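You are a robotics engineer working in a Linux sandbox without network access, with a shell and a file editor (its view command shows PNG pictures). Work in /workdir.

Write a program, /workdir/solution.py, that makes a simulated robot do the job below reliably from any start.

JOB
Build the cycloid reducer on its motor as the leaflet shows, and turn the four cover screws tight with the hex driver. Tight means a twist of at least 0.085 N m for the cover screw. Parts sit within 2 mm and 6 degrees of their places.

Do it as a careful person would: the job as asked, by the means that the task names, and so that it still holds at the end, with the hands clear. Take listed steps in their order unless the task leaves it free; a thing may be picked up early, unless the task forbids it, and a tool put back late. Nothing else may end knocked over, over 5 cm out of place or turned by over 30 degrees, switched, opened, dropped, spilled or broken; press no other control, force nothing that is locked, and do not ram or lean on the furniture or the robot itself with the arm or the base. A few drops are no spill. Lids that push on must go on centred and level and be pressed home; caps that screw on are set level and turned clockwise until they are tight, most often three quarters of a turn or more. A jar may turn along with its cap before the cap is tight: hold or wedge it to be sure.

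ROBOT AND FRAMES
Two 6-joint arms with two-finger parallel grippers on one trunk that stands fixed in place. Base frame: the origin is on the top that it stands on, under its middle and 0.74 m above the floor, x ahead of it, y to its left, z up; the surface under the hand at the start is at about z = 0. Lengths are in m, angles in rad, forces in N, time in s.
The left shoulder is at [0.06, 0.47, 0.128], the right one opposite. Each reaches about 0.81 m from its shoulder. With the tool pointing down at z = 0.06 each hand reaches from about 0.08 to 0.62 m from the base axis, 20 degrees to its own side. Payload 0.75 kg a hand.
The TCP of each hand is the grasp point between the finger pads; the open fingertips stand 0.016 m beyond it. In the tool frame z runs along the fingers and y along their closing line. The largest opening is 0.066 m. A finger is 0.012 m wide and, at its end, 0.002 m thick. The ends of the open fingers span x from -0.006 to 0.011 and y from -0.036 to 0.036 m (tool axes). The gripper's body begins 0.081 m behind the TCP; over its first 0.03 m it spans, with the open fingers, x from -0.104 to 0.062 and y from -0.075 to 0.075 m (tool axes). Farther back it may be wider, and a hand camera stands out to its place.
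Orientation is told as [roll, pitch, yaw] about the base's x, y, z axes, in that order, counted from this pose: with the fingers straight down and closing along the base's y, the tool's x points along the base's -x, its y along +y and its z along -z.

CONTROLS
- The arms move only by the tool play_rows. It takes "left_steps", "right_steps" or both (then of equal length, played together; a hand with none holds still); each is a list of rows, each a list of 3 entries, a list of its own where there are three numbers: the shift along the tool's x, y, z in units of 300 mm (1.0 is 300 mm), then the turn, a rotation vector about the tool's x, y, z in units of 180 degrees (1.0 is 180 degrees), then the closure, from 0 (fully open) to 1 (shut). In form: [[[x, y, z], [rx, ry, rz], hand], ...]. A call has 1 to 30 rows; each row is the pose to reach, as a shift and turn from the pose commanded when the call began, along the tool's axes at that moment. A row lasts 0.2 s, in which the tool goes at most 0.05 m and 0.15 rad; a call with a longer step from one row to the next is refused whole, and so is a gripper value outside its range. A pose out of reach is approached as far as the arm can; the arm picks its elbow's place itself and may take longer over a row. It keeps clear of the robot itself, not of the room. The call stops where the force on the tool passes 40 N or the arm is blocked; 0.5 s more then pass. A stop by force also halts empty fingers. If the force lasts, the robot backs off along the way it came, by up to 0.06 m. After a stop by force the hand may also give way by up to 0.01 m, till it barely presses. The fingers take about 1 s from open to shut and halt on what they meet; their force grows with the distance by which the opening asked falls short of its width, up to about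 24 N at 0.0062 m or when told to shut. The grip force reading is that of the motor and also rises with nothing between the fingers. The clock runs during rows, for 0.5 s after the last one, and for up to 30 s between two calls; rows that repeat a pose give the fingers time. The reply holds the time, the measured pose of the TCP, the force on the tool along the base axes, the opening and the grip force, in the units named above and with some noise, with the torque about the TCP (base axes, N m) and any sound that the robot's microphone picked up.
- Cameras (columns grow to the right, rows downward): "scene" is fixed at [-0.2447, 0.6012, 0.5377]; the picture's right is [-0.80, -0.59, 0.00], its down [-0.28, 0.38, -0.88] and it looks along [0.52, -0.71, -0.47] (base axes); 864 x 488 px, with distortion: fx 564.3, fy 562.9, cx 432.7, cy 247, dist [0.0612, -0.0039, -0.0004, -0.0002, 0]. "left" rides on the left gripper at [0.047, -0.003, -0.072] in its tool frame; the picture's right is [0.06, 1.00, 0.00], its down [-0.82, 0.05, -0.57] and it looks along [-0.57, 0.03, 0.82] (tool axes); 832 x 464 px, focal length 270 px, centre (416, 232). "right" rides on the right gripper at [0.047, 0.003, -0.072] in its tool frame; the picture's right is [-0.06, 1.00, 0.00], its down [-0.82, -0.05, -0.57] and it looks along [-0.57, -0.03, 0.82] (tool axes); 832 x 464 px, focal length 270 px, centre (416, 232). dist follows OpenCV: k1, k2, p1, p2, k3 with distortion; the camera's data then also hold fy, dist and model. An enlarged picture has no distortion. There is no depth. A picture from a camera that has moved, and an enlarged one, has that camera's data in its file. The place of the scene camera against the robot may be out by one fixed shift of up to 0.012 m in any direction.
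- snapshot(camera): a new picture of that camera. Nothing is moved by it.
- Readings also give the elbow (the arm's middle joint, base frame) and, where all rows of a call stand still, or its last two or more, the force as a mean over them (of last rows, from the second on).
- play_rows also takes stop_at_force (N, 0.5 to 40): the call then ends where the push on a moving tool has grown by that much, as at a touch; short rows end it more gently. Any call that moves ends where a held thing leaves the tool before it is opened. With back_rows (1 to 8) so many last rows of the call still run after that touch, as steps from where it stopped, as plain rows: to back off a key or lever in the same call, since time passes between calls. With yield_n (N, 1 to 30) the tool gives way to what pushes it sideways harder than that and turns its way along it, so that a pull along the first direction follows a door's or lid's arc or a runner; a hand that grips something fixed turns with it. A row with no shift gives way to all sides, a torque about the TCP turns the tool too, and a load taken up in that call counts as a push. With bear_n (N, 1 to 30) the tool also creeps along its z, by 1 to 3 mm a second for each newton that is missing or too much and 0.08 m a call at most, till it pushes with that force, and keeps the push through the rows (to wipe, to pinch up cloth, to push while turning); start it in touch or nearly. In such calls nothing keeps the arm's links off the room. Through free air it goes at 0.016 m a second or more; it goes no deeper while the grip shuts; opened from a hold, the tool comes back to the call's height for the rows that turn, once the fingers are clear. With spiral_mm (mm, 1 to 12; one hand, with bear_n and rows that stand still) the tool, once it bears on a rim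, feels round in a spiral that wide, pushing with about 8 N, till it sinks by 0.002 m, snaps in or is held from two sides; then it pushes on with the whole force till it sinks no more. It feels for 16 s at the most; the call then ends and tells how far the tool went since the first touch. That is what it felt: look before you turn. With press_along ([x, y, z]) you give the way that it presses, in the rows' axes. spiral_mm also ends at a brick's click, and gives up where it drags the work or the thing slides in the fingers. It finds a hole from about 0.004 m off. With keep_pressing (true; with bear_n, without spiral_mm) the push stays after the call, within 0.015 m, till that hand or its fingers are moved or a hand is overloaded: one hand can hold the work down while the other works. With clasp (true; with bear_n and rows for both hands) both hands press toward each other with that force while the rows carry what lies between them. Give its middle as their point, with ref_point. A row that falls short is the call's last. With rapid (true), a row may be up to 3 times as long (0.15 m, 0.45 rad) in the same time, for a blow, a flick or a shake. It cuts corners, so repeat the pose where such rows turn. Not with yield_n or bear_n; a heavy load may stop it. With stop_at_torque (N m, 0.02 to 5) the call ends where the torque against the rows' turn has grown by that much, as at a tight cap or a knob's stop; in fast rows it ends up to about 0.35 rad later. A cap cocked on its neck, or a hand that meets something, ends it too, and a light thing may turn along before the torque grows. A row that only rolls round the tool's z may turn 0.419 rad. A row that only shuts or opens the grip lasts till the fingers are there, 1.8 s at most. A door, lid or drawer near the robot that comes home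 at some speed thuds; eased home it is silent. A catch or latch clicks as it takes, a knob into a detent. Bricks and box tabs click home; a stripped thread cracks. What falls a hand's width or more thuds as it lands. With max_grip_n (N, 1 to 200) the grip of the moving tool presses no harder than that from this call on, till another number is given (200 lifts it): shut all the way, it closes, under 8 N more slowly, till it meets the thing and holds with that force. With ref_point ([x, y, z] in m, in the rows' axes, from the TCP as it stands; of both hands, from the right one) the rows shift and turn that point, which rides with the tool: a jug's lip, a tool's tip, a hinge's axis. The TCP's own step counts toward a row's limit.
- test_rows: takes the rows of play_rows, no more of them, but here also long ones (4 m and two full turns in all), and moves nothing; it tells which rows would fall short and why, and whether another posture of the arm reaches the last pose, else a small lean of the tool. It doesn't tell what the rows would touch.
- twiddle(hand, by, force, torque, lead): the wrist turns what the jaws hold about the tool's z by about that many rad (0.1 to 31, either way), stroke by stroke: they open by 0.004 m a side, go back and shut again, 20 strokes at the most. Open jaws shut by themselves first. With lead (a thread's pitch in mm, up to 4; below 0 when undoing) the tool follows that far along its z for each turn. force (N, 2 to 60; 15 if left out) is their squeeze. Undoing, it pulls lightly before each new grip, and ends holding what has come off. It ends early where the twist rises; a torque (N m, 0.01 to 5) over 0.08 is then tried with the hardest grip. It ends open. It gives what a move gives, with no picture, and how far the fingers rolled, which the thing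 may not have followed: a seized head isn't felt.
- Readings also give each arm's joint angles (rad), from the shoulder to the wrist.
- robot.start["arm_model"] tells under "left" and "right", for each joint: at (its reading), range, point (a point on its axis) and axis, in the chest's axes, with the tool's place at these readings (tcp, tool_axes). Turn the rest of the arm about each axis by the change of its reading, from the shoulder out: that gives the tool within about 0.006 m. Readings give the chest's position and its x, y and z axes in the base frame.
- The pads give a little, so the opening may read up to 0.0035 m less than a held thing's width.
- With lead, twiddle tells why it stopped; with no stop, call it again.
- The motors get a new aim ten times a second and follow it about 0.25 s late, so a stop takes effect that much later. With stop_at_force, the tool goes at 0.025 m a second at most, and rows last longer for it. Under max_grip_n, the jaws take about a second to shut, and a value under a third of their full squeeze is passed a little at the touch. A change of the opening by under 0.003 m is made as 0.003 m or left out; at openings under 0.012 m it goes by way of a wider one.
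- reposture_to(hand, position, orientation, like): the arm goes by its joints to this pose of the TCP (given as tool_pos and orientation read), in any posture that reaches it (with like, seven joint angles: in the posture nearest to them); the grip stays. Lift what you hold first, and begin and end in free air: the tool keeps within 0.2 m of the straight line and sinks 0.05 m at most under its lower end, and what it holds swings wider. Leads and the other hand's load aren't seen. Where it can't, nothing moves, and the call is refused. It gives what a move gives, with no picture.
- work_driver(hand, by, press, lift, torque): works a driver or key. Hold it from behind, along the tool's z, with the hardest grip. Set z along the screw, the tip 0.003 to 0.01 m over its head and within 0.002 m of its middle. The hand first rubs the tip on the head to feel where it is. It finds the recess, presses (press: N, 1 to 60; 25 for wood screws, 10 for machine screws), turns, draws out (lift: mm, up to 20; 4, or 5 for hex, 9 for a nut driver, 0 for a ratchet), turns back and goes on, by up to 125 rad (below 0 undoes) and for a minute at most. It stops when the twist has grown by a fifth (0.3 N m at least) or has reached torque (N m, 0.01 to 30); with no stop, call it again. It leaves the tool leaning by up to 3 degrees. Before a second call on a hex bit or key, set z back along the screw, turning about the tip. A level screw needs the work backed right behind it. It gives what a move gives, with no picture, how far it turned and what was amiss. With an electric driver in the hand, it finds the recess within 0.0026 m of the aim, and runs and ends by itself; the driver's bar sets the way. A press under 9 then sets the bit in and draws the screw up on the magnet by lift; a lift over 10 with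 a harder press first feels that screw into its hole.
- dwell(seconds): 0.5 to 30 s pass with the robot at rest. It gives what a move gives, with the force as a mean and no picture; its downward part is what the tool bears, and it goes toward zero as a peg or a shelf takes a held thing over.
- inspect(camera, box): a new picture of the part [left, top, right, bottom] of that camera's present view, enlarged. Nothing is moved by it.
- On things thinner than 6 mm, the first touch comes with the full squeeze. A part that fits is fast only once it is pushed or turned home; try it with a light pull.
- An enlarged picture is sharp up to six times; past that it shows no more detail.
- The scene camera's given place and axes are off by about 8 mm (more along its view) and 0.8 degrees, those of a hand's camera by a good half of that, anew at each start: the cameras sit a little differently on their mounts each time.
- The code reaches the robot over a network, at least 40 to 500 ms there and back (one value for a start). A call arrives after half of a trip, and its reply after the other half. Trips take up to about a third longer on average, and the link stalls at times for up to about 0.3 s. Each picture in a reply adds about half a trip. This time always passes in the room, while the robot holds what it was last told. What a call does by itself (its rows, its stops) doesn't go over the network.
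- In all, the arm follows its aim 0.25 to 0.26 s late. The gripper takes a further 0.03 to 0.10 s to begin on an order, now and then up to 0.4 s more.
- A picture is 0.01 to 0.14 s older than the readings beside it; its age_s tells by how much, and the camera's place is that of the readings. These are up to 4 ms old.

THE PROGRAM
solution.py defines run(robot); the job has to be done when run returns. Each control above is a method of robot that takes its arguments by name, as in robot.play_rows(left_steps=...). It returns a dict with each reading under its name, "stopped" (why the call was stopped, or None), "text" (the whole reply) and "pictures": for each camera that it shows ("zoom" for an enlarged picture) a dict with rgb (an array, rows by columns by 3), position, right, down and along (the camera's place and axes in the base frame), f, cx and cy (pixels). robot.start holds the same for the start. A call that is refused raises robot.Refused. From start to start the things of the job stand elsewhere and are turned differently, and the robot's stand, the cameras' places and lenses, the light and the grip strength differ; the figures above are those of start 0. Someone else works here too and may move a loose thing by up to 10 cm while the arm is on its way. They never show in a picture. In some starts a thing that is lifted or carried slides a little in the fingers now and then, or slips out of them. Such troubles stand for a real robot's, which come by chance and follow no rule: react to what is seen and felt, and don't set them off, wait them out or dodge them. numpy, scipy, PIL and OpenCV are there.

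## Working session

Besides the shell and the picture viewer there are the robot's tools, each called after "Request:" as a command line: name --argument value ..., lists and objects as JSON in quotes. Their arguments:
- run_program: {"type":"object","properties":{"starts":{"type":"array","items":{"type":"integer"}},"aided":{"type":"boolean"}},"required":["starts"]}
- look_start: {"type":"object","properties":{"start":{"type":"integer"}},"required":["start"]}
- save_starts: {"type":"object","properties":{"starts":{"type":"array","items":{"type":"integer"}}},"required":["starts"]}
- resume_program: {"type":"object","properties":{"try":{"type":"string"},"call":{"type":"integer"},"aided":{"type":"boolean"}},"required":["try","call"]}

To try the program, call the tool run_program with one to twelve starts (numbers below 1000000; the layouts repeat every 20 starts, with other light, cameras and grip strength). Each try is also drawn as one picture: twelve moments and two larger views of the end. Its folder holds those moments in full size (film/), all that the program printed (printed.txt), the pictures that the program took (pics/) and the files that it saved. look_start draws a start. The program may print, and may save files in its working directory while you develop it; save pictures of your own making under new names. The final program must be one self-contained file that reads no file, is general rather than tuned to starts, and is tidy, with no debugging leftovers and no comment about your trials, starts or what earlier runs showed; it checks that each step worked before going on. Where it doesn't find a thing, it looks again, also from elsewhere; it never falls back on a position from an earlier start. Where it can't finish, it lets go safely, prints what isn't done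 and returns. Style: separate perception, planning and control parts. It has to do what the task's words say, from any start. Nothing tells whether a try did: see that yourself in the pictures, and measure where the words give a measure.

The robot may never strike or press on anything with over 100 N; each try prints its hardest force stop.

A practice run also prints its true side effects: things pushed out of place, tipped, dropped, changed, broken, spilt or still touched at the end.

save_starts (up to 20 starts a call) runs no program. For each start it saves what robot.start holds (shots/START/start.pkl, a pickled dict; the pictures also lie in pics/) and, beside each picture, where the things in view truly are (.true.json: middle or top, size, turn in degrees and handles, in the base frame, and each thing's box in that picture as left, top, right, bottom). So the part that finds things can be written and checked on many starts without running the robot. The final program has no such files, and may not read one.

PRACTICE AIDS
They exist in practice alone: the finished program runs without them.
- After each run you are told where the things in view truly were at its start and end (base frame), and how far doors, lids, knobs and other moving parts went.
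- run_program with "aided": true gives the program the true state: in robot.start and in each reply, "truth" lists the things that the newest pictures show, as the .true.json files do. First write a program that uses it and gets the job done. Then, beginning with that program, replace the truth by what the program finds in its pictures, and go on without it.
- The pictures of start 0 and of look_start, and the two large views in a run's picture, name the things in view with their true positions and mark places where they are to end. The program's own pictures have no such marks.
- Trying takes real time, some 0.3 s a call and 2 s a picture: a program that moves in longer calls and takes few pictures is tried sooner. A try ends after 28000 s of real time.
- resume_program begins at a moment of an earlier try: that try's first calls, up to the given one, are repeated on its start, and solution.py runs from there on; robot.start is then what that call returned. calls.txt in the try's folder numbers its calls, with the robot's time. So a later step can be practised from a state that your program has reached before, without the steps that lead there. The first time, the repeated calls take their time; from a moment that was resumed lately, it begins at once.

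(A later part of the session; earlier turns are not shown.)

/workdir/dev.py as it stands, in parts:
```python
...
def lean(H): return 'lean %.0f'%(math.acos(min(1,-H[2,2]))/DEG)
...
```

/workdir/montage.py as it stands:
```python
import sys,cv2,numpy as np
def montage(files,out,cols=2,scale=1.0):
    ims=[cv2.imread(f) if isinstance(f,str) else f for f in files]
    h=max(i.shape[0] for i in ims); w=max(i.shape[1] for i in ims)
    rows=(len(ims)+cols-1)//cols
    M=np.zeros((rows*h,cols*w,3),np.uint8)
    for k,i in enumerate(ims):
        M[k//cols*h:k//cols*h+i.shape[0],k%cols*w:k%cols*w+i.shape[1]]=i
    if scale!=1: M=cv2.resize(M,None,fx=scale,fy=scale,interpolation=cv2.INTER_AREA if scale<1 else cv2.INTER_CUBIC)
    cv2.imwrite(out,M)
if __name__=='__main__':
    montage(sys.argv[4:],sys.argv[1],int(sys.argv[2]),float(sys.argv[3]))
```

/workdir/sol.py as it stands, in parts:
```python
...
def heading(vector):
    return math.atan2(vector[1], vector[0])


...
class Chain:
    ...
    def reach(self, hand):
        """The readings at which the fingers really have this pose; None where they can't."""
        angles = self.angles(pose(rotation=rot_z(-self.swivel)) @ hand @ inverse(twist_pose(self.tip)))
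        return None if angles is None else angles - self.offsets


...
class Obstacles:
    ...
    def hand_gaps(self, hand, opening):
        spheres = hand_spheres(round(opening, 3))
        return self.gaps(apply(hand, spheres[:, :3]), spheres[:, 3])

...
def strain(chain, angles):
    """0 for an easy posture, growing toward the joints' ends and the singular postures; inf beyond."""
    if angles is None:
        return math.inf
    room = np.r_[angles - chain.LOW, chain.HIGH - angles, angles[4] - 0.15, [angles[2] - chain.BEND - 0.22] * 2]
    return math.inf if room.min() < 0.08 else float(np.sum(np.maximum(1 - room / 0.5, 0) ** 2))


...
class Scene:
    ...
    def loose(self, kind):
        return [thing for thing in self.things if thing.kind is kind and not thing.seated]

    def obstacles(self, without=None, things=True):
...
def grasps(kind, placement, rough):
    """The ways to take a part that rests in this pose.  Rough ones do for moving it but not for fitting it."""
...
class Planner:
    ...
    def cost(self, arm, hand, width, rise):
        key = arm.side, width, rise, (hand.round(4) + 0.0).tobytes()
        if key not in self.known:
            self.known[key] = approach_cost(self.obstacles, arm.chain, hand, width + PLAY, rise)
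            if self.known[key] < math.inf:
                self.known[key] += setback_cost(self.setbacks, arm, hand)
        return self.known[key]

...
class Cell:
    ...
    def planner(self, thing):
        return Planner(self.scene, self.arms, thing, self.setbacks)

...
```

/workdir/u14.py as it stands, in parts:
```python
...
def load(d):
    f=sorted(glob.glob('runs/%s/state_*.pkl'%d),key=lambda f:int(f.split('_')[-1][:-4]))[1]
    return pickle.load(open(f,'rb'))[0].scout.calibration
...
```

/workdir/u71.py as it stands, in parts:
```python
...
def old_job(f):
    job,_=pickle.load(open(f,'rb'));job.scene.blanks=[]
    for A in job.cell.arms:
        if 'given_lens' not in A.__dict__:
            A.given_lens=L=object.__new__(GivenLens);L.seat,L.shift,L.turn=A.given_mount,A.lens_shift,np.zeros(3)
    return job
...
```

Request:
run_program --starts '[209,212,214,216,200,201,203,208]' --aided true

```text
start 209: the program ran to its end; ended at 2396 s after 1528 calls; force stops 0; side effects: none; picture: runs/083_start209/film.png
truly, at the start (base frame, m): ring roller middle [0.629, 0.223, 0.008], turned -172.0 degrees; ring roller middle [0.245, 0.246, 0.008], turned 153.0 degrees; ring roller middle [0.269, 0.293, 0.008], turned 34.0 degrees; ring roller middle [0.304, 0.147, 0.008], turned 169.0 degrees; ring roller middle [0.369, 0.141, 0.008], turned 142.0 degrees; ring roller middle [0.325, 0.108, 0.008], turned -157.0 degrees; ring roller middle [0.198, 0.162, 0.008], turned 55.0 degrees; eccentric cam middle [0.407, -0.169, 0.009], turned -113.0 degrees; cycloid disc middle [0.438, 0.245, 0.009], turned -23.0 degrees; output flange middle [0.313, 0.228, 0.025], turned -157.0 degrees; output bearing middle [0.206, -0.085, 0.006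], turned 54.0 degrees; reducer cover middle [0.382, -0.379, 0.01], turned -171.0 degrees; cover screw middle [0.198, 0.084, 0.004], turned 159.0 degrees; cover screw middle [0.141, 0.014, 0.004], turned -81.0 degrees; cover screw middle [0.173, -0.38, 0.004], turned 179.0 degrees; cover screw middle [0.263, -0.028, 0.004], turned 141.0 degrees
truly, at the end (base frame, m): 
Trying again, since the held thing left the tool
Trying again, since the held thing left the tool
Trying again, since the roller is not where it was seen
Trying again, since no way to bring the roller to its seat
Trying again, since the held thing left the tool
Trying again, since the held thing left the tool
Trying again, since the held thing left the tool
Trying again, since the held thing left the tool
Trying again, since the held thing left the tool
Trying again, since the held thing left the tool
Trying again, since the held thing left the tool
Trying again, since no way to bring the screw to its seat
Trying again, since the screw does not lie in the fingers as it should
['screw: 4 of 4 not tight', 'the cam is not known to be set true']
calls 1528 sim 2396 real 2313 troubles 13

start 212: the program ran to its end; ended at 3097 s after 1742 calls; force stops 0; side effects: none; picture: runs/083_start212/film.png
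truly, at the start (base frame, m): ring roller middle [0.287, 0.0, 0.008], turned -34.0 degrees; ring roller middle [0.481, -0.022, 0.008], turned -25.0 degrees; ring roller middle [0.226, -0.054, 0.008], turned -169.0 degrees; ring roller middle [0.424, 0.402, 0.008], turned 126.0 degrees; ring roller middle [0.299, 0.145, 0.008], turned 132.0 degrees; ring roller middle [0.28, 0.22, 0.008], turned 32.0 degrees; ring roller middle [0.543, 0.221, 0.008], turned -66.0 degrees; eccentric cam middle [0.254, 0.087, 0.009], turned 145.0 degrees; cycloid disc middle [0.412, 0.285, 0.009], turned -79.0 degrees; output flange middle [0.415, 0.141, 0.025], turned -63.0 degrees; output bearing middle [0.213, 0.006, 0.006], turned -86.0 degrees; reducer cover middle [0.454, -0.402, 0.01], turned -144.0 degrees; cover screw middle [0.163, -0.358, 0.004], turned -154.0 degrees; cover screw middle [0.348, 0.084, 0.004], turned -24.0 degrees; cover screw middle [0.131, -0.011, 0.004], turned 112.0 degrees; cover screw middle [0.399, -0.149, 0.004], turned -169.0 degrees
truly, at the end (base frame, m): 
Trying again, since the held thing left the tool
Trying again, since the held thing left the tool
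Trying again, since the held thing left the tool
Trying again, since the held thing left the tool
Trying again, since the fingers missed the disc
Trying again, since the fingers missed the disc
Trying again, since the fingers missed the disc
Trying again, since the fingers missed the disc
Trying again, since the disc is not under the fingers
Trying again, since the fingers missed the disc
Trying again, since the fingers missed the disc
Trying again, since the fingers missed the disc
Trying again, since the fingers missed the disc
Trying again, since the fingers missed the disc
Trying again, since the fingers missed the disc
gave up disc
Trying again, since the held thing left the tool
Trying again, since the held thing left the tool
Trying again, since the held thing left the tool
Trying again, since the cover does not lie in the fingers as it should
Trying again, since the held thing left the tool
Trying again, since the screw is not where it was seen
Trying again, since the screw is not where it was seen
Trying again, since the fingers missed the screw
Trying again, since the screw is not under the fingers
Trying again, since the screw is not where it was seen
Trying again, since the screw is not under the fingers
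Trying again, since no way to bring the screw to its seat
Trying again, since no clear view of the screw
Trying again, since no clear view of the screw
Trying again, since no clear view of the screw
Trying again, since no clear view of the screw
gave up screw
['disc: 1 of 1 not fitted', 'screw: 4 of 4 not fitted', 'screw: 4 of 4 not tight', 'the cam is not known to be set true']
calls 1742 sim 3097 real 2582 troubles 31

start 214: the program ran to its end; ended at 2303 s after 1380 calls; force stops 0; side effects: none; picture: runs/083_start214/film.png
truly, at the start (base frame, m): ring roller middle [0.339, 0.121, 0.008], turned -90.0 degrees; ring roller middle [0.339, 0.187, 0.008], turned 104.0 degrees; ring roller middle [0.252, 0.193, 0.008], turned 87.0 degrees; ring roller middle [0.297, 0.049, 0.008], turned -37.0 degrees; ring roller middle [0.215, -0.163, 0.008], turned -73.0 degrees; ring roller middle [0.202, 0.168, 0.008], turned 93.0 degrees; ring roller middle [0.082, 0.112, 0.008], turned 106.0 degrees; eccentric cam middle [0.426, -0.096, 0.009], turned 52.0 degrees; cycloid disc middle [0.302, 0.338, 0.009], turned 72.0 degrees; output flange middle [0.102, 0.22, 0.025], turned 98.0 degrees; output bearing middle [0.417, -0.308, 0.006], turned -143.0 degrees; reducer cover middle [0.441, -0.435, 0.01], turned 168.0 degrees; cover screw middle [0.243, -0.198, 0.004], turned -115.0 degrees; cover screw middle [0.356, -0.251, 0.004], turned -93.0 degrees; cover screw middle [0.002, -0.19, 0.004], turned -116.0 degrees; cover screw middle [0.171, -0.183, 0.004], turned -128.0 degrees
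truly, at the end (base frame, m): ring roller middle [0.339, -0.04, 0.068], turned -104.0 degrees; ring roller middle [0.301, -0.04, 0.068], turned 116.0 degrees; ring roller middle [0.277, -0.07, 0.068], turned 146.0 degrees; ring roller middle [0.354, -0.108, 0.068], turned 22.0 degrees; ring roller middle [0.32, -0.124, 0.068], turned -88.0 degrees; ring roller middle [0.286, -0.108, 0.068], turned -160.0 degrees; ring roller middle [0.363, -0.07, 0.068], turned 65.0 degrees; eccentric cam middle [0.32, -0.083, 0.069], turned -90.0 degrees; cycloid disc middle [0.32, -0.082, 0.069], turned 30.0 degrees; output flange middle [0.32, -0.08, 0.086], turned 150.0 degrees; output bearing middle [0.32, -0.081, 0.088], turned -111.0 degrees; reducer cover middle [0.32, -0.08, 0.096], turned 180.0 degrees; cover screw middle [0.268, -0.132, 0.094], turned -120.0 degrees; cover screw middle [0.268, -0.028, 0.094], turned 26.0 degrees; cover screw middle [0.372, -0.028, 0.094], turned 77.0 degrees; cover screw middle [0.372, -0.132, 0.094], turned -62.0 degrees
Trying again, since the held thing left the tool
Trying again, since the held thing left the tool
Trying again, since the held thing left the tool
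Trying again, since the held thing left the tool
Trying again, since the disc does not lie in the fingers as it should
Trying again, since the held thing left the tool
Trying again, since the held thing left the tool
Trying again, since the held thing left the tool
Trying again, since the held thing left the tool
Trying again, since the held thing left the tool
['screw: 4 of 4 not tight', 'the cam is not known to be set true']
calls 1380 sim 2303 real 2146 troubles 10

start 216: the program ran to its end; ended at 2857 s after 1771 calls; force stops 0; side effects: none; picture: runs/083_start216/film.png
truly, at the start (base frame, m): ring roller middle [0.298, 0.286, 0.008], turned -166.0 degrees; ring roller middle [0.267, 0.397, 0.008], turned 29.0 degrees; ring roller middle [0.246, 0.438, 0.008], turned 48.0 degrees; ring roller middle [0.462, 0.224, 0.008], turned 119.0 degrees; ring roller middle [0.206, 0.466, 0.008], turned 140.0 degrees; ring roller middle [0.386, 0.189, 0.008], turned 130.0 degrees; ring roller middle [0.169, 0.081, 0.008], turned 41.0 degrees; eccentric cam middle [0.312, 0.225, 0.009], turned 43.0 degrees; cycloid disc middle [0.407, 0.298, 0.009], turned 110.0 degrees; output flange middle [0.425, -0.075, 0.025], turned -156.0 degrees; output bearing middle [0.151, -0.202, 0.006], turned 29.0 degrees; reducer cover middle [0.372, -0.286, 0.01], turned 97.0 degrees; cover screw middle [0.388, -0.177, 0.004], turned -137.0 degrees; cover screw middle [0.49, 0.176, 0.004], turned 63.0 degrees; cover screw middle [0.246, 0.107, 0.004], turned -162.0 degrees; cover screw middle [0.44, -0.15, 0.004], turned -11.0 degrees
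truly, at the end (base frame, m): ring roller middle [0.389, 0.11, 0.068], turned 176.0 degrees; ring roller middle [0.351, 0.11, 0.068], turned -2.0 degrees; ring roller middle [0.327, 0.08, 0.068], turned -137.0 degrees; ring roller middle [0.413, 0.08, 0.068], turned 91.0 degrees; ring roller middle [0.336, 0.043, 0.068], turned 139.0 degrees; ring roller middle [0.404, 0.043, 0.068], turned 110.0 degrees; ring roller middle [0.37, 0.026, 0.068], turned -68.0 degrees; eccentric cam middle [0.37, 0.067, 0.069], turned -90.0 degrees; cycloid disc middle [0.37, 0.067, 0.069], turned 90.0 degrees; output flange middle [0.378, -0.122, 0.023], turned -8.0 degrees; output bearing middle [0.151, -0.202, 0.006], turned 29.0 degrees; reducer cover middle [0.46, -0.078, 0.01], turned 10.0 degrees; cover screw middle [0.388, -0.177, 0.004], turned -137.0 degrees; cover screw middle [0.49, 0.176, 0.004], turned 63.0 degrees; cover screw middle [0.246, 0.107, 0.004], turned -162.0 degrees; cover screw middle [0.44, -0.15, 0.004], turned -10.0 degrees
Trying again, since the roller is not under the fingers
Trying again, since the held thing left the tool
Trying again, since the roller is not where it was seen
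Trying again, since the fingers met something above the roller
Trying again, since the fingers met something above the roller
Trying again, since the held thing left the tool
Trying again, since the roller is not where it was seen
Trying again, since the roller is not where it was seen
Trying again, since the roller is not where it was seen
Trying again, since the roller is not where it was seen
Trying again, since the roller is not where it was seen
Trying again, since the held thing left the tool
Trying again, since the held thing left the tool
Trying again, since the held thing left the tool
Trying again, since no way to bring the flange to its seat
Trying again, since no way to bring the flange to its seat
Trying again, since no way to bring the flange to its seat
Trying again, since no way to bring the flange to its seat
Trying again, since no way to bring the flange to its seat
Trying again, since no way to bring the flange to its seat
Trying again, since no way to bring the flange to its seat
Trying again, since no way to bring the flange to its seat
Trying again, since no way to bring the flange to its seat
Trying again, since no way to bring the flange to its seat
Trying again, since no way to bring the flange to its seat
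gave up flange
Trying again, since the held thing left the tool
Trying again, since the fingers missed the cover
Trying again, since the cover is not under the fingers
Trying again, since the cover is not under the fingers
Trying again, since the fingers missed the cover
Trying again, since the cover is not under the fingers
Trying again, since the cover is not where it was seen
Trying again, since the fingers missed the cover
Trying again, since the fingers missed the cover
Trying again, since the fingers missed the cover
Trying again, since the fingers missed the cover
Trying again, since the cover is not under the fingers
gave up cover
['flange: 1 of 1 not fitted', 'bearing: 1 of 1 not fitted', 'cover: 1 of 1 not fitted', 'screw: 4 of 4 not fitted', 'screw: 4 of 4 not tight', 'the cam is not known to be set true']
calls 1771 sim 2857 real 2652 troubles 37

start 200: the program ran to its end; ended at 2897 s after 1621 calls; force stops 0; side effects: none; picture: runs/083_start200/film.png
truly, at the start (base frame, m): ring roller middle [0.183, 0.009, 0.008], turned -119.0 degrees; ring roller middle [0.405, 0.018, 0.008], turned -40.0 degrees; ring roller middle [0.388, 0.07, 0.008], turned -125.0 degrees; ring roller middle [0.328, 0.235, 0.008], turned -75.0 degrees; ring roller middle [0.254, 0.136, 0.008], turned -164.0 degrees; ring roller middle [0.234, 0.077, 0.008], turned -177.0 degrees; ring roller middle [0.207, -0.044, 0.008], turned 114.0 degrees; eccentric cam middle [0.296, -0.213, 0.009], turned -127.0 degrees; cycloid disc middle [0.033, 0.133, 0.009], turned 170.0 degrees; output flange middle [0.355, 0.166, 0.025], turned -78.0 degrees; output bearing middle [0.393, -0.221, 0.006], turned 142.0 degrees; reducer cover middle [0.405,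 -0.466, 0.01], turned 152.0 degrees; cover screw middle [0.208, -0.103, 0.004], turned 89.0 degrees; cover screw middle [0.207, -0.171, 0.004], turned -77.0 degrees; cover screw middle [0.152, -0.059, 0.004], turned -171.0 degrees; stubby hex driver middle [0.285, -0.305, 0.067], turned -90.0 degrees
truly, at the end (base frame, m): ring roller middle [0.355, -0.107, 0.068], turned -148.0 degrees; ring roller middle [0.363, -0.07, 0.068], turned -53.0 degrees; ring roller middle [0.339, -0.041, 0.068], turned -128.0 degrees; ring roller middle [0.285, -0.107, 0.068], turned 144.0 degrees; ring roller middle [0.301, -0.04, 0.068], turned -167.0 degrees; ring roller middle [0.277, -0.07, 0.068], turned 154.0 degrees; ring roller middle [0.32, -0.124, 0.068], turned 100.0 degrees; cycloid disc middle [0.321, -0.083, 0.069], turned 150.0 degrees; output flange middle [0.32, -0.08, 0.086], turned 151.0 degrees; output bearing middle [0.32, -0.08, 0.088], turned 156.0 degrees; reducer cover middle [0.32, -0.08, 0.096], turned -180.0 degrees; cover screw middle [0.268, -0.028, 0.094], turned -176.0 degrees; cover screw middle [0.372, -0.132, 0.094], turned -69.0 degrees; cover screw middle [0.372, -0.028, 0.094], turned 93.0 degrees; cover screw middle [0.268, -0.132, 0.094], turned -49.0 degrees; stubby hex driver middle [0.285, -0.305, 0.067], turned -90.0 degrees
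Trying again, since the held thing left the tool
Trying again, since the roller is not under the fingers
Trying again, since the roller is not where it was seen
Trying again, since the held thing left the tool
Trying again, since the roller is not where it was seen
Trying again, since the held thing left the tool
Trying again, since the held thing left the tool
Trying again, since stopped in row 8 (right hand): the held thing left the tool; the commanded pose is now the measured one
Trying again, since the held thing left the tool
Trying again, since the held thing left the tool
Trying again, since the held thing left the tool
Trying again, since stopped in row 5 (right hand): the held thing left the tool; the commanded pose is now the measured one
Trying again, since the held thing left the tool
Trying again, since the held thing left the tool
['screw: 4 of 4 not tight', 'the cam is not known to be set true']
calls 1621 sim 2897 real 2665 troubles 14

start 201: the program ran to its end; ended at 1972 s after 1386 calls; force stops 0; side effects: none; picture: runs/083_start201/film.png
truly, at the start (base frame, m): ring roller middle [0.106, 0.341, 0.008], turned -65.0 degrees; ring roller middle [0.3, 0.196, 0.008], turned 143.0 degrees; ring roller middle [0.121, 0.119, 0.008], turned 72.0 degrees; ring roller middle [0.175, 0.146, 0.008], turned -127.0 degrees; ring roller middle [0.389, 0.178, 0.008], turned 81.0 degrees; ring roller middle [0.285, -0.041, 0.008], turned -165.0 degrees; ring roller middle [0.39, 0.3, 0.008], turned 36.0 degrees; eccentric cam middle [0.129, 0.072, 0.009], turned 150.0 degrees; cycloid disc middle [0.037, 0.204, 0.009], turned -173.0 degrees; output flange middle [0.221, 0.356, 0.025], turned 56.0 degrees; output bearing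 middle [0.353, -0.18, 0.006], turned 85.0 degrees; reducer cover middle [0.37, -0.313, 0.01], turned -113.0 degrees; cover screw middle [0.093, -0.04, 0.004], turned -166.0 degrees; cover screw middle [0.196, -0.077, 0.004], turned -14.0 degrees; cover screw middle [0.171, -0.219, 0.004], turned -72.0 degrees; cover screw middle [0.378, 0.037, 0.004], turned 63.0 degrees
truly, at the end (base frame, m): ring roller middle [0.305, 0.042, 0.068], turned 128.0 degrees; ring roller middle [0.289, 0.11, 0.068], turned -112.0 degrees; ring roller middle [0.27, 0.026, 0.068], turned 42.0 degrees; ring roller middle [0.227, 0.08, 0.068], turned 168.0 degrees; ring roller middle [0.313, 0.08, 0.068], turned 5.0 degrees; cycloid disc middle [0.27, 0.068, 0.069], turned -150.0 degrees; output flange middle [0.27, 0.07, 0.086], turned 150.0 degrees; output bearing middle [0.27, 0.07, 0.088], turned 121.0 degrees; reducer cover middle [0.27, 0.07, 0.096], turned 0.0 degrees; cover screw middle [0.322, 0.018, 0.094], turned -147.0 degrees; cover screw middle [0.322, 0.122, 0.094], turned -62.0 degrees; cover screw middle [0.218, 0.018, 0.094], turned -165.0 degrees; cover screw middle [0.218, 0.122, 0.094], turned -11.0 degrees; stubby hex driver middle [0.235, -0.155, 0.067], turned -90.0 degrees
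Trying again, since the held thing left the tool
Trying again, since the roller is not where it was seen
Trying again, since the held thing left the tool
Trying again, since the held thing left the tool
Trying again, since the held thing left the tool
Trying again, since the held thing left the tool
Trying again, since the held thing left the tool
Trying again, since the held thing left the tool
Trying again, since the held thing left the tool
Trying again, since the held thing left the tool
['screw: 4 of 4 not tight', 'the cam is not known to be set true']
calls 1386 sim 1972 real 1890 troubles 10

start 203: the program ran to its end; ended at 2523 s after 1672 calls; force stops 0; side effects: none; picture: runs/083_start203/film.png
truly, at the start (base frame, m): ring roller middle [0.419, 0.41, 0.008], turned 80.0 degrees; ring roller middle [0.221, -0.023, 0.008], turned -75.0 degrees; ring roller middle [0.357, 0.212, 0.008], turned 108.0 degrees; ring roller middle [0.159, 0.255, 0.008], turned 46.0 degrees; ring roller middle [0.405, 0.343, 0.008], turned -162.0 degrees; ring roller middle [0.162, 0.217, 0.008], turned -76.0 degrees; ring roller middle [0.252, 0.263, 0.008], turned 131.0 degrees; eccentric cam middle [0.225, 0.208, 0.009], turned 23.0 degrees; cycloid disc middle [0.038, 0.145, 0.009], turned -111.0 degrees; output flange middle [0.484, 0.352, 0.025], turned 58.0 degrees; output bearing middle [0.346, -0.137, 0.006], turned -134.0 degrees; reducer cover middle [0.31, -0.337, 0.01], turned -169.0 degrees; cover screw middle [0.125, -0.284, 0.004], turned -138.0 degrees; cover screw middle [0.073, 0.055, 0.004], turned 160.0 degrees; cover screw middle [0.196, -0.119, 0.008], turned 100.0 degrees; cover screw middle [0.131, -0.201, 0.004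], turned 19.0 degrees
truly, at the end (base frame, m): ring roller middle [0.363, 0.03, 0.068], turned 35.0 degrees; ring roller middle [0.32, -0.024, 0.068], turned -90.0 degrees; ring roller middle [0.355, -0.007, 0.068], turned 92.0 degrees; ring roller middle [0.339, 0.059, 0.068], turned -95.0 degrees; ring roller middle [0.277, 0.03, 0.068], turned -66.0 degrees; ring roller middle [0.301, 0.06, 0.068], turned 116.0 degrees; eccentric cam middle [0.32, 0.017, 0.069], turned -90.0 degrees; cycloid disc middle [0.32, 0.018, 0.069], turned -90.0 degrees; output flange middle [0.32, 0.02, 0.086], turned 33.0 degrees; output bearing middle [0.32, 0.02, 0.088], turned 87.0 degrees; reducer cover middle [0.32, 0.02, 0.096], turned -179.0 degrees; cover screw middle [0.372, -0.032, 0.094], turned 163.0 degrees; cover screw middle [0.056, 0.028, 0.004], turned 143.0 degrees; cover screw middle [0.268, 0.072, 0.094], turned 158.0 degrees; cover screw middle [0.372, 0.072, 0.094], turned 63.0 degrees; stubby hex driver middle [0.285, -0.205, 0.067], turned -90.0 degrees
Trying again, since the held thing left the tool
Trying again, since the held thing left the tool
Trying again, since the held thing left the tool
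Trying again, since the held thing left the tool
Trying again, since the held thing left the tool
Trying again, since the held thing left the tool
Trying again, since the held thing left the tool
Trying again, since the held thing left the tool
Trying again, since no way to bring the screw to its seat
Trying again, since no way to bring the screw to its seat
Trying again, since no way to bring the screw to its seat
Trying again, since no way to bring the screw to its seat
Trying again, since no way to bring the screw to its seat
Trying again, since no way to bring the screw to its seat
Trying again, since no way to bring the screw to its seat
Trying again, since no way to bring the screw to its seat
Trying again, since no way to bring the screw to its seat
Trying again, since no way to bring the screw to its seat
Trying again, since no way to bring the screw to its seat
Trying again, since no way to bring the screw to its seat
Trying again, since no way to bring the screw to its seat
Trying again, since no way to bring the screw to its seat
Trying again, since no way to bring the screw to its seat
Trying again, since no way to bring the screw to its seat
Trying again, since no way to bring the screw to its seat
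Trying again, since no way to bring the screw to its seat
Trying again, since no way to bring the screw to its seat
gave up screw
['screw: 1 of 4 not fitted', 'screw: 4 of 4 not tight', 'the cam is not known to be set true']
calls 1672 sim 2523 real 2313 troubles 27

start 208: the program ran to its end; ended at 2916 s after 1670 calls; force stops 0; side effects: none; picture: runs/083_start208/film.png
truly, at the start (base frame, m): ring roller middle [0.392, 0.075, 0.008], turned -104.0 degrees; ring roller middle [0.267, 0.346, 0.008], turned -107.0 degrees; ring roller middle [0.084, -0.094, 0.008], turned -128.0 degrees; ring roller middle [0.213, 0.353, 0.008], turned 39.0 degrees; ring roller middle [0.164, 0.076, 0.008], turned 168.0 degrees; ring roller middle [0.016, 0.081, 0.008], turned 115.0 degrees; ring roller middle [0.309, 0.133, 0.008], turned -64.0 degrees; eccentric cam middle [0.143, -0.019, 0.009], turned -31.0 degrees; cycloid disc middle [0.34, 0.252, 0.009], turned 97.0 degrees; output flange middle [0.242, 0.127, 0.025], turned -100.0 degrees; output bearing middle [-0.003, -0.172, 0.006], turned 112.0 degrees; reducer cover middle [0.395, -0.369, 0.01], turned -135.0 degrees; cover screw middle [0.379, 0.041, 0.004], turned 98.0 degrees; cover screw middle [0.075, -0.319, 0.004], turned -19.0 degrees; cover screw middle [0.39, -0.123, 0.004], turned -54.0 degrees; cover screw middle [0.12, -0.133, 0.004], turned 164.0 degrees
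truly, at the end (base frame, m): ring roller middle [0.313, -0.02, 0.068], turned -117.0 degrees; ring roller middle [0.251, 0.01, 0.068], turned -120.0 degrees; ring roller middle [0.27, -0.074, 0.068], turned -156.0 degrees; ring roller middle [0.236, -0.057, 0.068], turned 101.0 degrees; ring roller middle [0.304, -0.057, 0.068], turned 146.0 degrees; ring roller middle [0.227, -0.02, 0.068], turned 175.0 degrees; ring roller middle [0.289, 0.01, 0.068], turned -55.0 degrees; cycloid disc middle [0.27, -0.032, 0.069], turned 30.0 degrees; output flange middle [0.27, -0.03, 0.086], turned -92.0 degrees; output bearing middle [0.075, -0.012, 0.021], turned -178.0 degrees; reducer cover middle [0.27, -0.029, 0.096], turned 0.0 degrees; cover screw middle [0.218, 0.022, 0.094], turned 150.0 degrees; cover screw middle [0.322, 0.022, 0.094], turned -73.0 degrees; cover screw middle [0.322, -0.082, 0.094], turned 117.0 degrees; cover screw middle [0.218, -0.082, 0.094], turned -134.0 degrees; stubby hex driver middle [0.235, -0.255, 0.067], turned -90.0 degrees
Trying again, since the held thing left the tool
Trying again, since the held thing left the tool
Trying again, since the roller is not where it was seen
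Trying again, since no roller is to be seen
Trying again, since the roller is not where it was seen
Trying again, since the roller is not where it was seen
Trying again, since the roller is not where it was seen
Trying again, since no roller is to be seen
Trying again, since the held thing left the tool
Trying again, since the held thing left the tool
Trying again, since the held thing left the tool
Trying again, since the held thing left the tool
Trying again, since the bearing is not under the fingers
Trying again, since the bearing is not under the fingers
Trying again, since the bearing is not under the fingers
Trying again, since the bearing is not where it was seen
Trying again, since no way to bring the bearing to its seat
Trying again, since no way to bring the bearing to its seat
Trying again, since no way to bring the bearing to its seat
Trying again, since the bearing is not where it was seen
Trying again, since no way to bring the bearing to its seat
Trying again, since no way to bring the bearing to its seat
Trying again, since no bearing is to be seen
gave up bearing
Trying again, since the held thing left the tool
Trying again, since the held thing left the tool
Trying again, since the held thing left the tool
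['bearing: 1 of 1 not fitted', 'screw: 4 of 4 not tight', 'the cam is not known to be set true']
calls 1670 sim 2916 real 2581 troubles 26
```

```bash
cd /workdir; for s in 216; do grep -n -A12 'INJECTED drop flange' runs/083_start$s/log.txt | cut -c1-200; grep -A14 'INJECTED drop cover' runs/083_start$s/log.txt | cut -c1-200; grep -A40 'INJECTED drop roller' runs/083_start$s/log.txt | grep -v 'sink\|lower' | cut -c1-230 | head -70; done
```

```text
290:[980 1501s]  INJECTED drop flange from [362.  41. 134.]
291-[981 1502s] TROUBLE Stopped('the held thing left the tool')
292-[1010 1538s] find_parts flange
293-[1010 1538s] find_parts -> {'flange': 1, 'bearing': 1, 'cover': 1, 'screw': 4} [([361, -123, 25], 0, 'true-err [-16.6  -0.9   2. ] yaw -22.0 tilt 121')]
294-[1010 1538s] fit ===== flange 0
295-[1012 1544s]  115_fallen_flange 0.48/595 [  -2.3   -2.    -1.9 -114.9   66.3   58.3] true-err [-18.9  -2.8   0.1] yaw -14.8 tilt 121 9.8s
296-[1012 1544s] TROUBLE Trouble('no way to bring the flange to its seat')
297-[1038 1596s] find_parts flange
298-[1038 1596s] find_parts -> {'flange': 1, 'bearing': 1, 'cover': 1, 'screw': 4} [([364, -123, 25], 0, 'true-err [-13.6  -0.7   2. ] yaw -22.0 tilt 121')]
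299-[1038 1596s] fit ===== flange 0
300-[1040 1603s]  116_fallen_flange 0.60/495 [  -6.3   -2.7   -0.1 -114.7   61.8   54.2] true-err [-19.9  -3.3   1.9] yaw -6.7 tilt 121 0.4s
301-[1040 1603s] TROUBLE Trouble('no way to bring the flange to its seat')
302-[1066 1647s] find_parts flange
[1346 2200s]  INJECTED drop cover from [360.  45. 140.]
[1347 2202s] TROUBLE Stopped('the held thing left the tool')
[1375 2236s] find_parts cover
[1375 2236s] find_parts -> {'bearing': 1, 'cover': 1, 'screw': 3} [([441, -102, 10], 0, '')]
[1375 2236s] fit ===== cover 0
[1378 2245s]  128_fallen_cover 0.56/536 [-3.1 -1.1 14.8  0.2 -0.3 -2.5]  2.5s
[1378 2245s]  take right cover at [ 437. -103.   25.] lean 36 cost 0.5
[1381 2254s]   129_resting_cover 0.55/535 [ 0.1  0.8  0.4 -0.5 -0.1 -0.4]  0.1s
[1384 2258s]   sink -> [-0.5  0.3 -0.4 -0.2  0.3 -0.1] trim [ 0.8 -0.4  0.7]
[1389 2264s]   lower -> [-0.1  1.4  0.8  0.3 -0.1  0.2] F[0.8, -0.1, 3.5]
[1390 2265s] TROUBLE Trouble('the fingers missed the cover')
[1418 2299s] find_parts cover
[1418 2299s] find_parts -> {'flange': 1, 'bearing': 1, 'cover': 1, 'screw': 3} [([439, -98, 10], 0, '')]
[1418 2299s] fit ===== cover 0
[1421 2309s]  130_fallen_cover 0.57/534 [-1.8 -5.4 14.5 -0.  -0.2 -2.5]  2.7s
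[160 313s]  INJECTED drop roller from [353.  24. 108.]
[161 314s] TROUBLE Stopped('the held thing left the tool')
[190 353s] find_parts roller
[190 353s] find_parts -> {'roller': 7, 'cam': 1, 'disc': 1, 'flange': 1, 'bearing': 1, 'cover': 1, 'screw': 4} [([353, 24, 69], 0, 'true-err [15.8  0.9  0.8] tilt 0')]
[190 353s] fit ===== roller 0
[193 363s]  036_assembly 0.82/712 [ 0.2 -0.  -0.4  0.  -0.2  0. ]  0.1s
[194 363s]  037_placed_roller 0.08/298 [ 0.1 -0.1  1.4  0.3  0.2  0. ] true-err [14.4 -0.3  1.1] tilt 0 0.0s
[196 366s]  038_fallen_roller 0.46/299 [ -5.5  -4.3  -0.5 -35.5  83.4  13. ] true-err [10.3 -3.5  0.3] tilt 0 0.9s
[196 366s] TROUBLE Trouble('the roller is not where it was seen')
[222 398s] find_parts roller
[222 398s] find_parts -> {'roller': 7, 'cam': 1, 'disc': 1, 'flange': 1, 'bearing': 1, 'cover': 1, 'screw': 4} [([317, 18, 68], np.int64(0), 'true-err [-19.6  -5.2   0. ] tilt 0')]
[222 398s] fit ===== roller 0
[225 408s]  039_assembly 0.81/743 [-0.  -0.2 -0.  -0.  -0.1 -0. ]  0.1s
[226 408s]  040_placed_roller 0.08/298 [ 0.   0.3  4.1 -0.7  0.5 -0. ] true-err [14.1 -0.1  4.1] tilt 0 0.0s
[228 411s]  041_fallen_roller 0.92/296 [ 0.6  2.3 -0.7  0.  -0.1  0. ] true-err [-19.   -2.9  -0.7] tilt 0 0.0s
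[228 411s]  take left roller at [318.  20.  67.] lean 0 cost 0.0
[232 424s]   042_resting_roller 0.99/296 [0.2 0.2 0.2 0.1 0.1 0. ] true-err [-18.7  -2.7  -0.5] tilt 0 0.1s
[240 434s] TROUBLE Trouble('the fingers met something above the roller')
[268 470s] find_parts roller
[268 470s] find_parts -> {'roller': 7, 'cam': 1, 'disc': 1, 'flange': 1, 'bearing': 1, 'cover': 1, 'screw': 4} [([318, 20, 67], np.int64(0), 'true-err [-18.7  -2.7  -0.5] tilt 0')]
[268 470s] fit ===== roller 0
[271 481s]  043_assembly 0.76/720 [ 0.1 -0.3  0.1 -0.1 -0.1  0. ]  0.1s
[272 481s]  044_placed_roller 0.07/298 [ 0.1  0.1  1.5 -0.4  0.4 -0. ] true-err [14.2 -0.3  1.7] tilt 0 0.0s
[274 484s]  045_fallen_roller 0.96/295 [-0.4 -0.1 -0.2 -0.1 -0.  -0. ] true-err [-19.1  -2.8  -0.7] tilt 0 0.0s
[274 484s]  take right roller at [318.  20.  67.] lean 0 cost 0.0
[279 501s]   046_resting_roller 1.00/297 [ 0.8  0.8  1.1 -0.4 -0.1 -0. ] true-err [-18.3  -2.    0.4] tilt 0 0.1s
[287 511s] TROUBLE Trouble('the fingers met something above the roller')
[315 548s] find_parts roller
[315 548s] find_parts -> {'roller': 7, 'cam': 1, 'disc': 1, 'flange': 1, 'bearing': 1, 'cover': 1, 'screw': 4} [([319, 21, 68], np.int64(0), 'true-err [-18.3  -2.    0.4] tilt 0')]
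[315 548s] fit ===== roller 0
[317 555s]  047_assembly 0.74/714 [ 0.2 -0.2  0.3 -0.  -0.1  0. ]  0.1s
[318 555s]  048_placed_roller 0.09/298 [ 0.2  0.2  3.9 -0.5  0.6 -0. ] true-err [14.4 -0.1  4.2] tilt 0 0.0s
[320 558s]  049_fallen_roller 0.96/295 [-0.6 -0.7 -1.   0.5  0.1  0. ] true-err [-18.9  -2.8  -0.6] tilt 0 0.0s
[320 558s]  take left roller at [318.  20.  67.] lean 0 cost 0.0
[324 571s]   050_resting_roller 0.99/296 [0.2 0.1 0.3 0.1 0.1 0. ] true-err [-18.6  -2.7  -0.4] tilt 0 0.1s
--
[512 832s]  INJECTED drop roller from [307.  77. 138.]
[513 833s] TROUBLE Stopped('the held thing left the tool')
[541 867s] find_parts roller
[541 867s] find_parts -> {'roller': 2, 'cam': 1, 'disc': 1, 'flange': 1, 'bearing': 1, 'cover': 1, 'screw': 4} []
[541 867s] fit ===== roller 5
[544 877s]  076_fallen_roller 0.31/295 [ 2.1  3.5 -1.   0.  -0.1  0. ] true-err [-17.5   1.7  -0. ] tilt 90 0.9s
[544 877s] TROUBLE Trouble('the roller is not where it was seen')
[570 910s] find_parts roller
[570 910s] find_parts -> {'roller': 2, 'cam': 1, 'disc': 1, 'flange': 1, 'bearing': 1, 'cover': 1, 'screw': 4} []
[570 910s] fit ===== roller 5
[573 920s]  077_fallen_roller 0.49/299 [ -1.9 -12.4  -1.5   0.8  74.8   2.5] true-err [-27.5   1.4  32.5] tilt 90 1.0s
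[573 920s] TROUBLE Trouble('the roller is not where it was seen')
[599 951s] find_parts roller
[599 951s] find_parts -> {'roller': 2, 'cam': 1, 'disc': 1, 'flange': 1, 'bearing': 1, 'cover': 1, 'screw': 4} [([326, 186, 77], np.int64(0), 'true-err [-37.6   4.8  70. ] tilt 90')]
[599 951s] fit ===== roller 5
[603 965s]  078_assembly 0.73/381 [ 0.2 -0.1 -0.2  0.1 -0.1  0.1]  0.1s
[604 965s]  079_placed_roller 0.00/0 [0. 0. 0. 0. 0. 0.] true-err [-42.2 -33.2  -0.2] tilt 0 0.0s
[606 967s]  080_fallen_roller 0.32/299 [12.2  0.1 -2.9 -1.3 89.9  1.3] true-err [-25.4   4.9  67.1] tilt 90 1.0s
[606 967s] TROUBLE Trouble('the roller is not where it was seen')
[633 1002s] find_parts roller
[633 1002s] find_parts -> {'roller': 2, 'cam': 1, 'disc': 1, 'flange': 1, 'bearing': 1, 'cover': 1, 'screw': 4} [([317, 207, 122], np.int64(0), 'true-err [-33.6  96.8  54. ] tilt 0')]
[633 1002s] fit ===== roller 5
[636 1011s]  081_assembly 0.70/1637 [-0.   0.1  0.4 -0.2 -0.2  0.1]  0.1s
[637 1011s]  082_placed_roller 0.08/300 [-0.1 -0.1  4.7  0.9 -0.   0. ] true-err [-42.5 -33.2   4.9] tilt 0 0.0s
[639 1013s]  083_fallen_roller 0.16/296 [ 9.1 -3.   0.4 -0.  -0.  -0. ] true-err [-24.5  93.8  54.4] tilt 0 0.9s
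[639 1013s] TROUBLE Trouble('the roller is not where it was seen')
[665 1046s] find_parts roller
[665 1046s] find_parts -> {'roller': 2, 'cam': 1, 'disc': 1, 'flange': 1, 'bearing': 1, 'cover': 1, 'screw': 4} [([317, 207, 122], np.int64(1), 'true-err [-33.6  96.8  54. ] tilt 0')]
[665 1046s] fit ===== roller 5
[668 1055s]  084_assembly 0.74/811 [-0.3  0.3  1.  -0.1 -0.5 -0. ]  0.1s
[669 1055s]  085_placed_roller 0.00/0 [0. 0. 0. 0. 0. 0.] true-err [-42.8 -32.7   0.6] tilt 0 0.0s
[671 1057s]  086_fallen_roller 0.16/235 [  -9.4   -7.1   -3.6 -109.    31.3  109.2] true-err [-43.   89.7  50.4] tilt 0 0.9s
[671 1057s] TROUBLE Trouble('the roller is not where it was seen')
[697 1088s] find_parts roller
```

```bash
cd /workdir && grep -A14 'INJECTED drop disc' runs/083_start212/log.txt | cut -c1-200; grep -A60 'INJECTED drop screw' runs/083_start212/log.txt | grep -v 'sink\|lower'| cut -c1-260;  grep -A40 'INJECTED drop bearing' runs/083_start208/log.txt | grep -v 'sink\|lower'| cut -c1-200
```

```text
[549 1005s]  INJECTED drop disc from [354. -34. 137.]
[550 1006s] TROUBLE Stopped('the held thing left the tool')
[579 1053s] find_parts disc
[579 1053s] find_parts -> {'disc': 1, 'flange': 1, 'bearing': 1, 'cover': 1, 'screw': 4} [([423, 71, 8], 0, 'true-err [-8.  -1.1 -0.7] yaw -12.0 tilt 180')]
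[579 1053s] fit ===== disc 0
[582 1063s]  080_fallen_disc 0.74/641 [-4.6  0.2  9.9  0.1  0.  12.7] true-err [-12.6  -0.9   9.2] yaw 0.7 tilt 180 0.1s
[582 1063s]  take left disc at [418.  71.  18.] lean 24 cost 0.3
[585 1067s]   081_resting_disc 0.73/615 [ 0.3 -0.2  0.1  0.   0.   0. ] true-err [-12.3  -1.1   9.3] yaw 0.7 tilt 180 0.1s
[588 1072s]   sink -> [ 0.   0.1  1.1 -0.1  0.1 -0. ] trim [ 0.   0.9 -0.9]
[592 1078s]   lower -> [-0.2  0.9 -0.9  0.1 -0.2 -0.2] F[-1.9, 2.1, 3.3]
[593 1080s] TROUBLE Trouble('the fingers missed the disc')
[621 1121s] find_parts disc
[621 1121s] find_parts -> {'disc': 1, 'flange': 1, 'bearing': 1, 'cover': 1, 'screw': 4} [([422, 68, 8], 0, 'true-err [-8.6 -3.5 -0.7] yaw -12.0 tilt 180')]
[621 1121s] fit ===== disc 0
[624 1132s]  082_fallen_disc 0.67/648 [-4.   1.9  9.8 -0.1 -0.1 12.7] true-err [-12.6  -1.7   9.1] yaw 0.7 tilt 180 0.1s
[1386 2481s]  INJECTED drop screw from [364. -92. 166.]
[1387 2482s] TROUBLE Stopped('the held thing left the tool')
[1415 2523s] find_parts screw
[1415 2523s] find_parts -> {'disc': 1, 'screw': 4} [([364, -90, 71], 0, '')]
[1415 2523s] fit ===== screw 0
[1418 2533s]  133_assembly 0.73/1176 [-0.3 -0.1  0.3 -0.   0.5  0.1]  0.2s
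[1419 2533s]  134_placed_screw 0.15/193 [-0.1  0.1 -1.2 -0.1 -0.3  0. ]  0.2s
[1421 2536s]  135_fallen_screw 0.46/164 [  -2.    -9.9   -4.2    0.     0.  -152.1]  1.0s
[1421 2536s] TROUBLE Trouble('the screw is not where it was seen')
[1447 2576s] find_parts screw
[1447 2576s] find_parts -> {'disc': 1, 'screw': 4} [([361, -67, 70], np.int64(0), '')]
[1447 2576s] fit ===== screw 0
[1450 2586s]  136_assembly 0.76/1951 [-0.1 -0.1  0.2 -0.1  0.5  0.1]  0.3s
[1451 2586s]  137_placed_screw 0.15/191 [ 0.1 -0.   3.8  0.1  0.1 -0. ]  0.2s
[1453 2589s]  138_fallen_screw 0.55/93 [15.3 -2.6  1.6  0.  98.5  0. ]  1.0s
[1453 2589s] TROUBLE Trouble('the screw is not where it was seen')
[1479 2631s] find_parts screw
[1479 2631s] find_parts -> {'disc': 1, 'screw': 4} [([361, 26, 107], np.int64(0), '')]
[1479 2631s] fit ===== screw 0
[1481 2636s]  139_assembly 0.51/681 [ 0.4 -0.1 -0.1 -0.   0.3  0.1]  0.2s
[1482 2636s]  140_placed_screw 0.09/194 [ 0.2  0.1  0.6  0.1  0.2 -0. ]  0.2s
[1485 2646s]  141_fallen_screw 0.93/68 [ -23.1    1.3    9.5  -12.9 -113.5   10.1]  1.0s
[1485 2646s]  take right screw at [387. -82. 106.] lean 35 cost 0.0
[1489 2657s]   142_resting_screw 0.66/96 [ 2.9 -3.2  1.1 -0.  -0.   0.1]  0.0s
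[1498 2671s] TROUBLE Trouble('the fingers missed the screw')
[1527 2716s] find_parts screw
[1527 2716s] find_parts -> {'disc': 1, 'screw': 4} [([390, -85, 107], np.int64(0), '')]
[1527 2716s] fit ===== screw 0
[1530 2726s]  143_assembly 0.76/649 [-0.3 -0.1 -0.4 -0.3  0.6 -0.1]  0.2s
[1531 2726s]  144_placed_screw 0.19/192 [ 0.   0.   3.  -0.   0.4 -0. ]  0.2s
[1533 2729s]  145_fallen_screw 0.92/73 [ -24.8    3.2   19.4  -13.7 -114.1   10.7]  0.9s
[1533 2729s]  take right screw at [385. -80. 116.] lean 36 cost 0.0
[1536 2735s]   146_resting_screw 0.40/58 [-3.2 -2.5 -2.8 -0.   0.  -2.2]  0.0s
[1536 2735s] TROUBLE Trouble('the screw is not under the fingers')
[1563 2776s] find_parts screw
[1563 2776s] find_parts -> {'disc': 1, 'screw': 4} [([385, -80, 116], np.int64(0), '')]
[1563 2776s] fit ===== screw 0
[1567 2790s]  147_assembly 0.70/2092 [-0.  -0.1  0.  -0.2  0.6  0.1]  0.2s
[1568 2790s]  148_placed_screw 0.38/129 [ 0.3  0.8  3.  -4.1  1.9 -0. ]  0.2s
[1570 2793s]  149_fallen_screw 1.00/68 [ -9.9  -2.2 -51.7 -22.2 116.3  23.5]  1.0s
[1570 2793s] TROUBLE Trouble('the screw is not where it was seen')
[1597 2837s] find_parts screw
[1597 2837s] find_parts -> {'disc': 1, 'screw': 4} [([361, -67, 70], np.int64(0), '')]
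[1597 2837s] fit ===== screw 0
[1600 2847s]  150_assembly 0.72/815 [-0.4  0.  -0.2 -0.1  0.6  0. ]  0.2s
[1601 2847s]  151_placed_screw 0.20/105 [ 0.2  0.1 -0.7 -0.4  0.1  0. ]  0.2s
[1603 2850s]  152_fallen_screw 0.78/65 [ 5.7  0.5  5.7  0.  98.5  0. ]  0.1s
[1603 2850s]  take right screw at [415. -83. 102.] lean 0 cost 0.7
[1606 2867s]   153_resting_screw 0.28/85 [-5.2 -1.7 -1.6  0.   0.   0. ]  0.0s
[1606 2867s] TROUBLE Trouble('the screw is not under the fingers')
[1634 2908s] find_parts screw
[1634 2908s] find_parts -> {'disc': 1, 'screw': 4} [([358, 26, 104], np.int64(0), '')]
[1634 2908s] fit ===== screw 0
[1636 2913s]  154_assembly 0.49/678 [ 0.1 -0.2 -0.1 -0.   0.2 -0. ]  0.2s
[1637 2913s]  155_placed_screw 0.10/194 [ 0.1  0.1  0.3  0.   0.1 -0. ]  0.2s
[1640 2923s]  156_fallen_screw 1.00/79 [   1.5  -13.4  -61.3  118.    -1.3 -106. ]  1.0s
[1640 2923s] TROUBLE Trouble('no way to bring the screw to its seat')
[1666 2975s] find_parts screw
[1666 2975s] find_parts -> {'disc': 1, 'screw': 4} [([328, 5, 70], np.int64(0), '')]
[881 1544s]  INJECTED drop bearing from [279. -35. 165.]
[882 1545s] TROUBLE Stopped('the held thing left the tool')
[911 1590s] find_parts bearing
[911 1590s] find_parts -> {'bearing': 1, 'cover': 1, 'screw': 4} [([279, -35, 89], 0, 'true-err [203.6 -22.5  67.9] tilt 90')]
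[911 1590s] fit ===== bearing 0
[914 1601s]  102_assembly 0.56/3225 [ 0.3  0.1 -0.2  0.2  0.2 -0. ]  0.3s
[915 1601s]  103_placed_bearing 0.14/442 [ 0.4  0.3 13.7 -0.6  0.5  0. ] true-err [202.5 -21.5  80.6] tilt 90 1.0s
[917 1605s]  104_fallen_bearing 0.61/77 [ -7.6 -10.7  45.2 -58.3 128.4  19.7] true-err [196.  -33.2 113.1] tilt 90 1.1s
[917 1605s]  take left bearing at [271. -45. 134.] lean 42 cost 0.0
[921 1618s]   105_resting_bearing 0.11/123 [ 0.8  3.2 -3.3 -0.   0.  -0.9] true-err [196.8 -30.1 109.8] tilt 90 0.0s
[921 1618s] TROUBLE Trouble('the bearing is not under the fingers')
[948 1661s] find_parts bearing
[948 1661s] find_parts -> {'bearing': 1, 'cover': 1, 'screw': 4} [([271, -45, 134], 0, 'true-err [196.  -33.2 113.1] tilt 90')]
[948 1661s] fit ===== bearing 0
[950 1667s]  106_assembly 0.55/3248 [ 0.2  0.1 -0.3  0.2  0.3 -0. ]  0.2s
[951 1667s]  107_placed_bearing 0.12/442 [ 0.6  0.4 13.3 -0.9  0.7  0. ] true-err [202.5 -21.3  80. ] tilt 90 0.8s
[953 1670s]  108_fallen_bearing 0.92/77 [ -2.2  -4.3  14.7 -15.6 -14.2  41.5] true-err [193.8 -37.6 127.8] tilt 90 1.0s
[953 1670s]  take left bearing at [269. -50. 149.] lean 52 cost 0.5
[957 1682s]   109_resting_bearing 0.23/82 [-6.  -2.7  1.4 -0.  -0.  -3.6] true-err [187.8 -40.3 129.2] tilt 90 0.0s
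[957 1682s] TROUBLE Trouble('the bearing is not under the fingers')
[985 1723s] find_parts bearing
[985 1723s] find_parts -> {'bearing': 1, 'cover': 1, 'screw': 4} [([269, -50, 149], 0, 'true-err [193.8 -37.6 127.8] tilt 90')]
[985 1723s] fit ===== bearing 0
[987 1728s]  110_assembly 0.56/3203 [ 0.4  0.1 -0.3  0.1  0.2 -0.1]  0.3s
[988 1728s]  111_placed_bearing 0.13/442 [ 0.6  0.6 12.9 -1.6  1.6  0. ] true-err [202.8 -21.1  79.6] tilt 90 0.8s
[990 1732s]  112_fallen_bearing 0.90/78 [ -5.8 -10.    1.2   8.4  -4.8  -1.7] true-err [187.9 -47.6 129. ] tilt 90 1.1s
[990 1732s]  take left bearing at [263. -60. 150.] lean 42 cost 0.0
[994 1745s]   113_resting_bearing 0.12/442 [ 1.6 -3.4  1.8  0.1 -0.1 -3.6] true-err [189.6 -51.  130.8] tilt 90 0.0s
[994 1745s] TROUBLE Trouble('the bearing is not under the fingers')
[1022 1787s] find_parts bearing
[1022 1787s] find_parts -> {'bearing': 1, 'cover': 1, 'screw': 4} [([75, -26, 6], 0, 'true-err [  0.5 -13.9 -15. ] tilt 90')]
[1022 1787s] fit ===== bearing 0
[1024 1794s]  114_fallen_bearing 0.44/442 [  6.3  12.5  14.3  67.6  70.6 -67.4] true-err [ 6.8 -1.4 -0.7] tilt 90 1.0s
[1024 1794s] TROUBLE Trouble('the bearing is not where it was seen')
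[1050 1832s] find_parts bearing
[1050 1832s] find_parts -> {'bearing': 1, 'cover': 1, 'screw': 4} [([71, -19, 6], np.int64(1), 'true-err [ -4.4  -6.7 -15. ] tilt 90')]
[1050 1832s] fit ===== bearing 0
[1052 1839s]  115_fallen_bearing 0.80/115 [  9.8   5.5  17.3  68.6  69.8 -68.5] true-err [ 5.4 -1.2  2.3] tilt 90 0.1s
[1052 1839s] TROUBLE Trouble('no way to bring the bearing to its seat')
[1078 1883s] find_parts bearing
[1078 1883s] find_parts -> {'bearing': 1, 'cover': 1, 'screw': 4} [([68, -5, 6], np.int64(0), 'true-err [ -7.2   7.  -15. ] tilt 90')]
```

```bash
cd /workdir && cat > u75.py <<'EOF'
from u72 import *
d='runs/083_start216/'
job=old_job(sorted(glob.glob(d+'state_*.pkl'),key=lambda f:abs(int(f.split('_')[-1][:-4])-970))[0]);S=job.scene
n,a,k,P,tr=pickle.load(open(d+'fits/116_fallen_flange.pkl','rb'))
t=S.loose(FLANGE)[0];t.pose=P;print(t.middle*1000,np.round(P[:3,2],2).tolist(),S.tool.middle*1000,S.fixtures['motor'][:3,3]*1000)
pl=job.cell.planner(t)
for g in grasps(FLANGE,P,True):
    H=P@g.hand;o=[]
    for A in job.cell.arms:
        q=A.chain.reach(H);o.append('%.1f/%.1f'%(strain(A.chain,q),pl.cost(A,H,g.width,HOVER)))
    if g.cost<1.2: print('%.1f'%g.cost,lean(H),'head %.0f'%(heading(H[:3,2])/DEG),'cam %s'%('up' if H[2,0]>0 else 'down'),'gap %.1f'%(pl.obstacles.hand_gaps(H,g.width+PLAY).min()*1000),o)
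EOF
python3 u75.py; python3 montage.py v/m.png 2 0.9 runs/083_start216/fits/11[5678]*.jpg
```

```text
[ 358.1 -125.3   24.9] [-0.28, 0.81, -0.52] [ 311.3 -157.7   67. ] [351.4  66.8  60. ]
0.0 lean 42 head -71 cam down gap -3.7 ['0.1/inf', '0.1/inf']
0.0 lean 0 head 105 cam up gap -14.9 ['inf/inf', '0.0/inf']
0.0 lean 0 head 105 cam down gap -14.9 ['inf/inf', '0.0/inf']
0.1 lean 15 head 109 cam down gap -16.9 ['inf/inf', '0.0/inf']
0.1 lean 15 head -71 cam up gap -12.0 ['inf/inf', '0.0/inf']
0.1 lean 15 head -71 cam down gap -10.8 ['inf/inf', '0.0/inf']
0.1 lean 15 head 109 cam up gap -13.3 ['inf/inf', '0.0/inf']
0.3 lean 30 head 109 cam down gap -10.5 ['inf/inf', '0.0/inf']
0.3 lean 30 head -71 cam up gap -17.9 ['0.9/inf', '0.0/inf']
0.3 lean 30 head -71 cam down gap -5.3 ['0.5/inf', '0.0/inf']
0.3 lean 30 head 109 cam up gap -9.4 ['inf/inf', '0.0/inf']
0.3 lean 32 head -71 cam down gap -4.8 ['0.2/inf', '0.0/inf']
0.3 lean 50 head -71 cam down gap -2.4 ['0.5/inf', '0.3/inf']
0.4 lean 42 head 109 cam down gap -8.5 ['inf/inf', '0.0/inf']
0.4 lean 42 head -71 cam down gap -3.7 ['0.1/inf', '0.1/inf']
0.5 lean 52 head -71 cam up gap -49.8 ['0.7/inf', '0.4/inf']
0.6 lean 42 head -71 cam up gap -34.1 ['0.3/inf', '0.1/inf']
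0.7 lean 62 head -71 cam up gap -41.0 ['0.6/inf', '1.4/inf']
```

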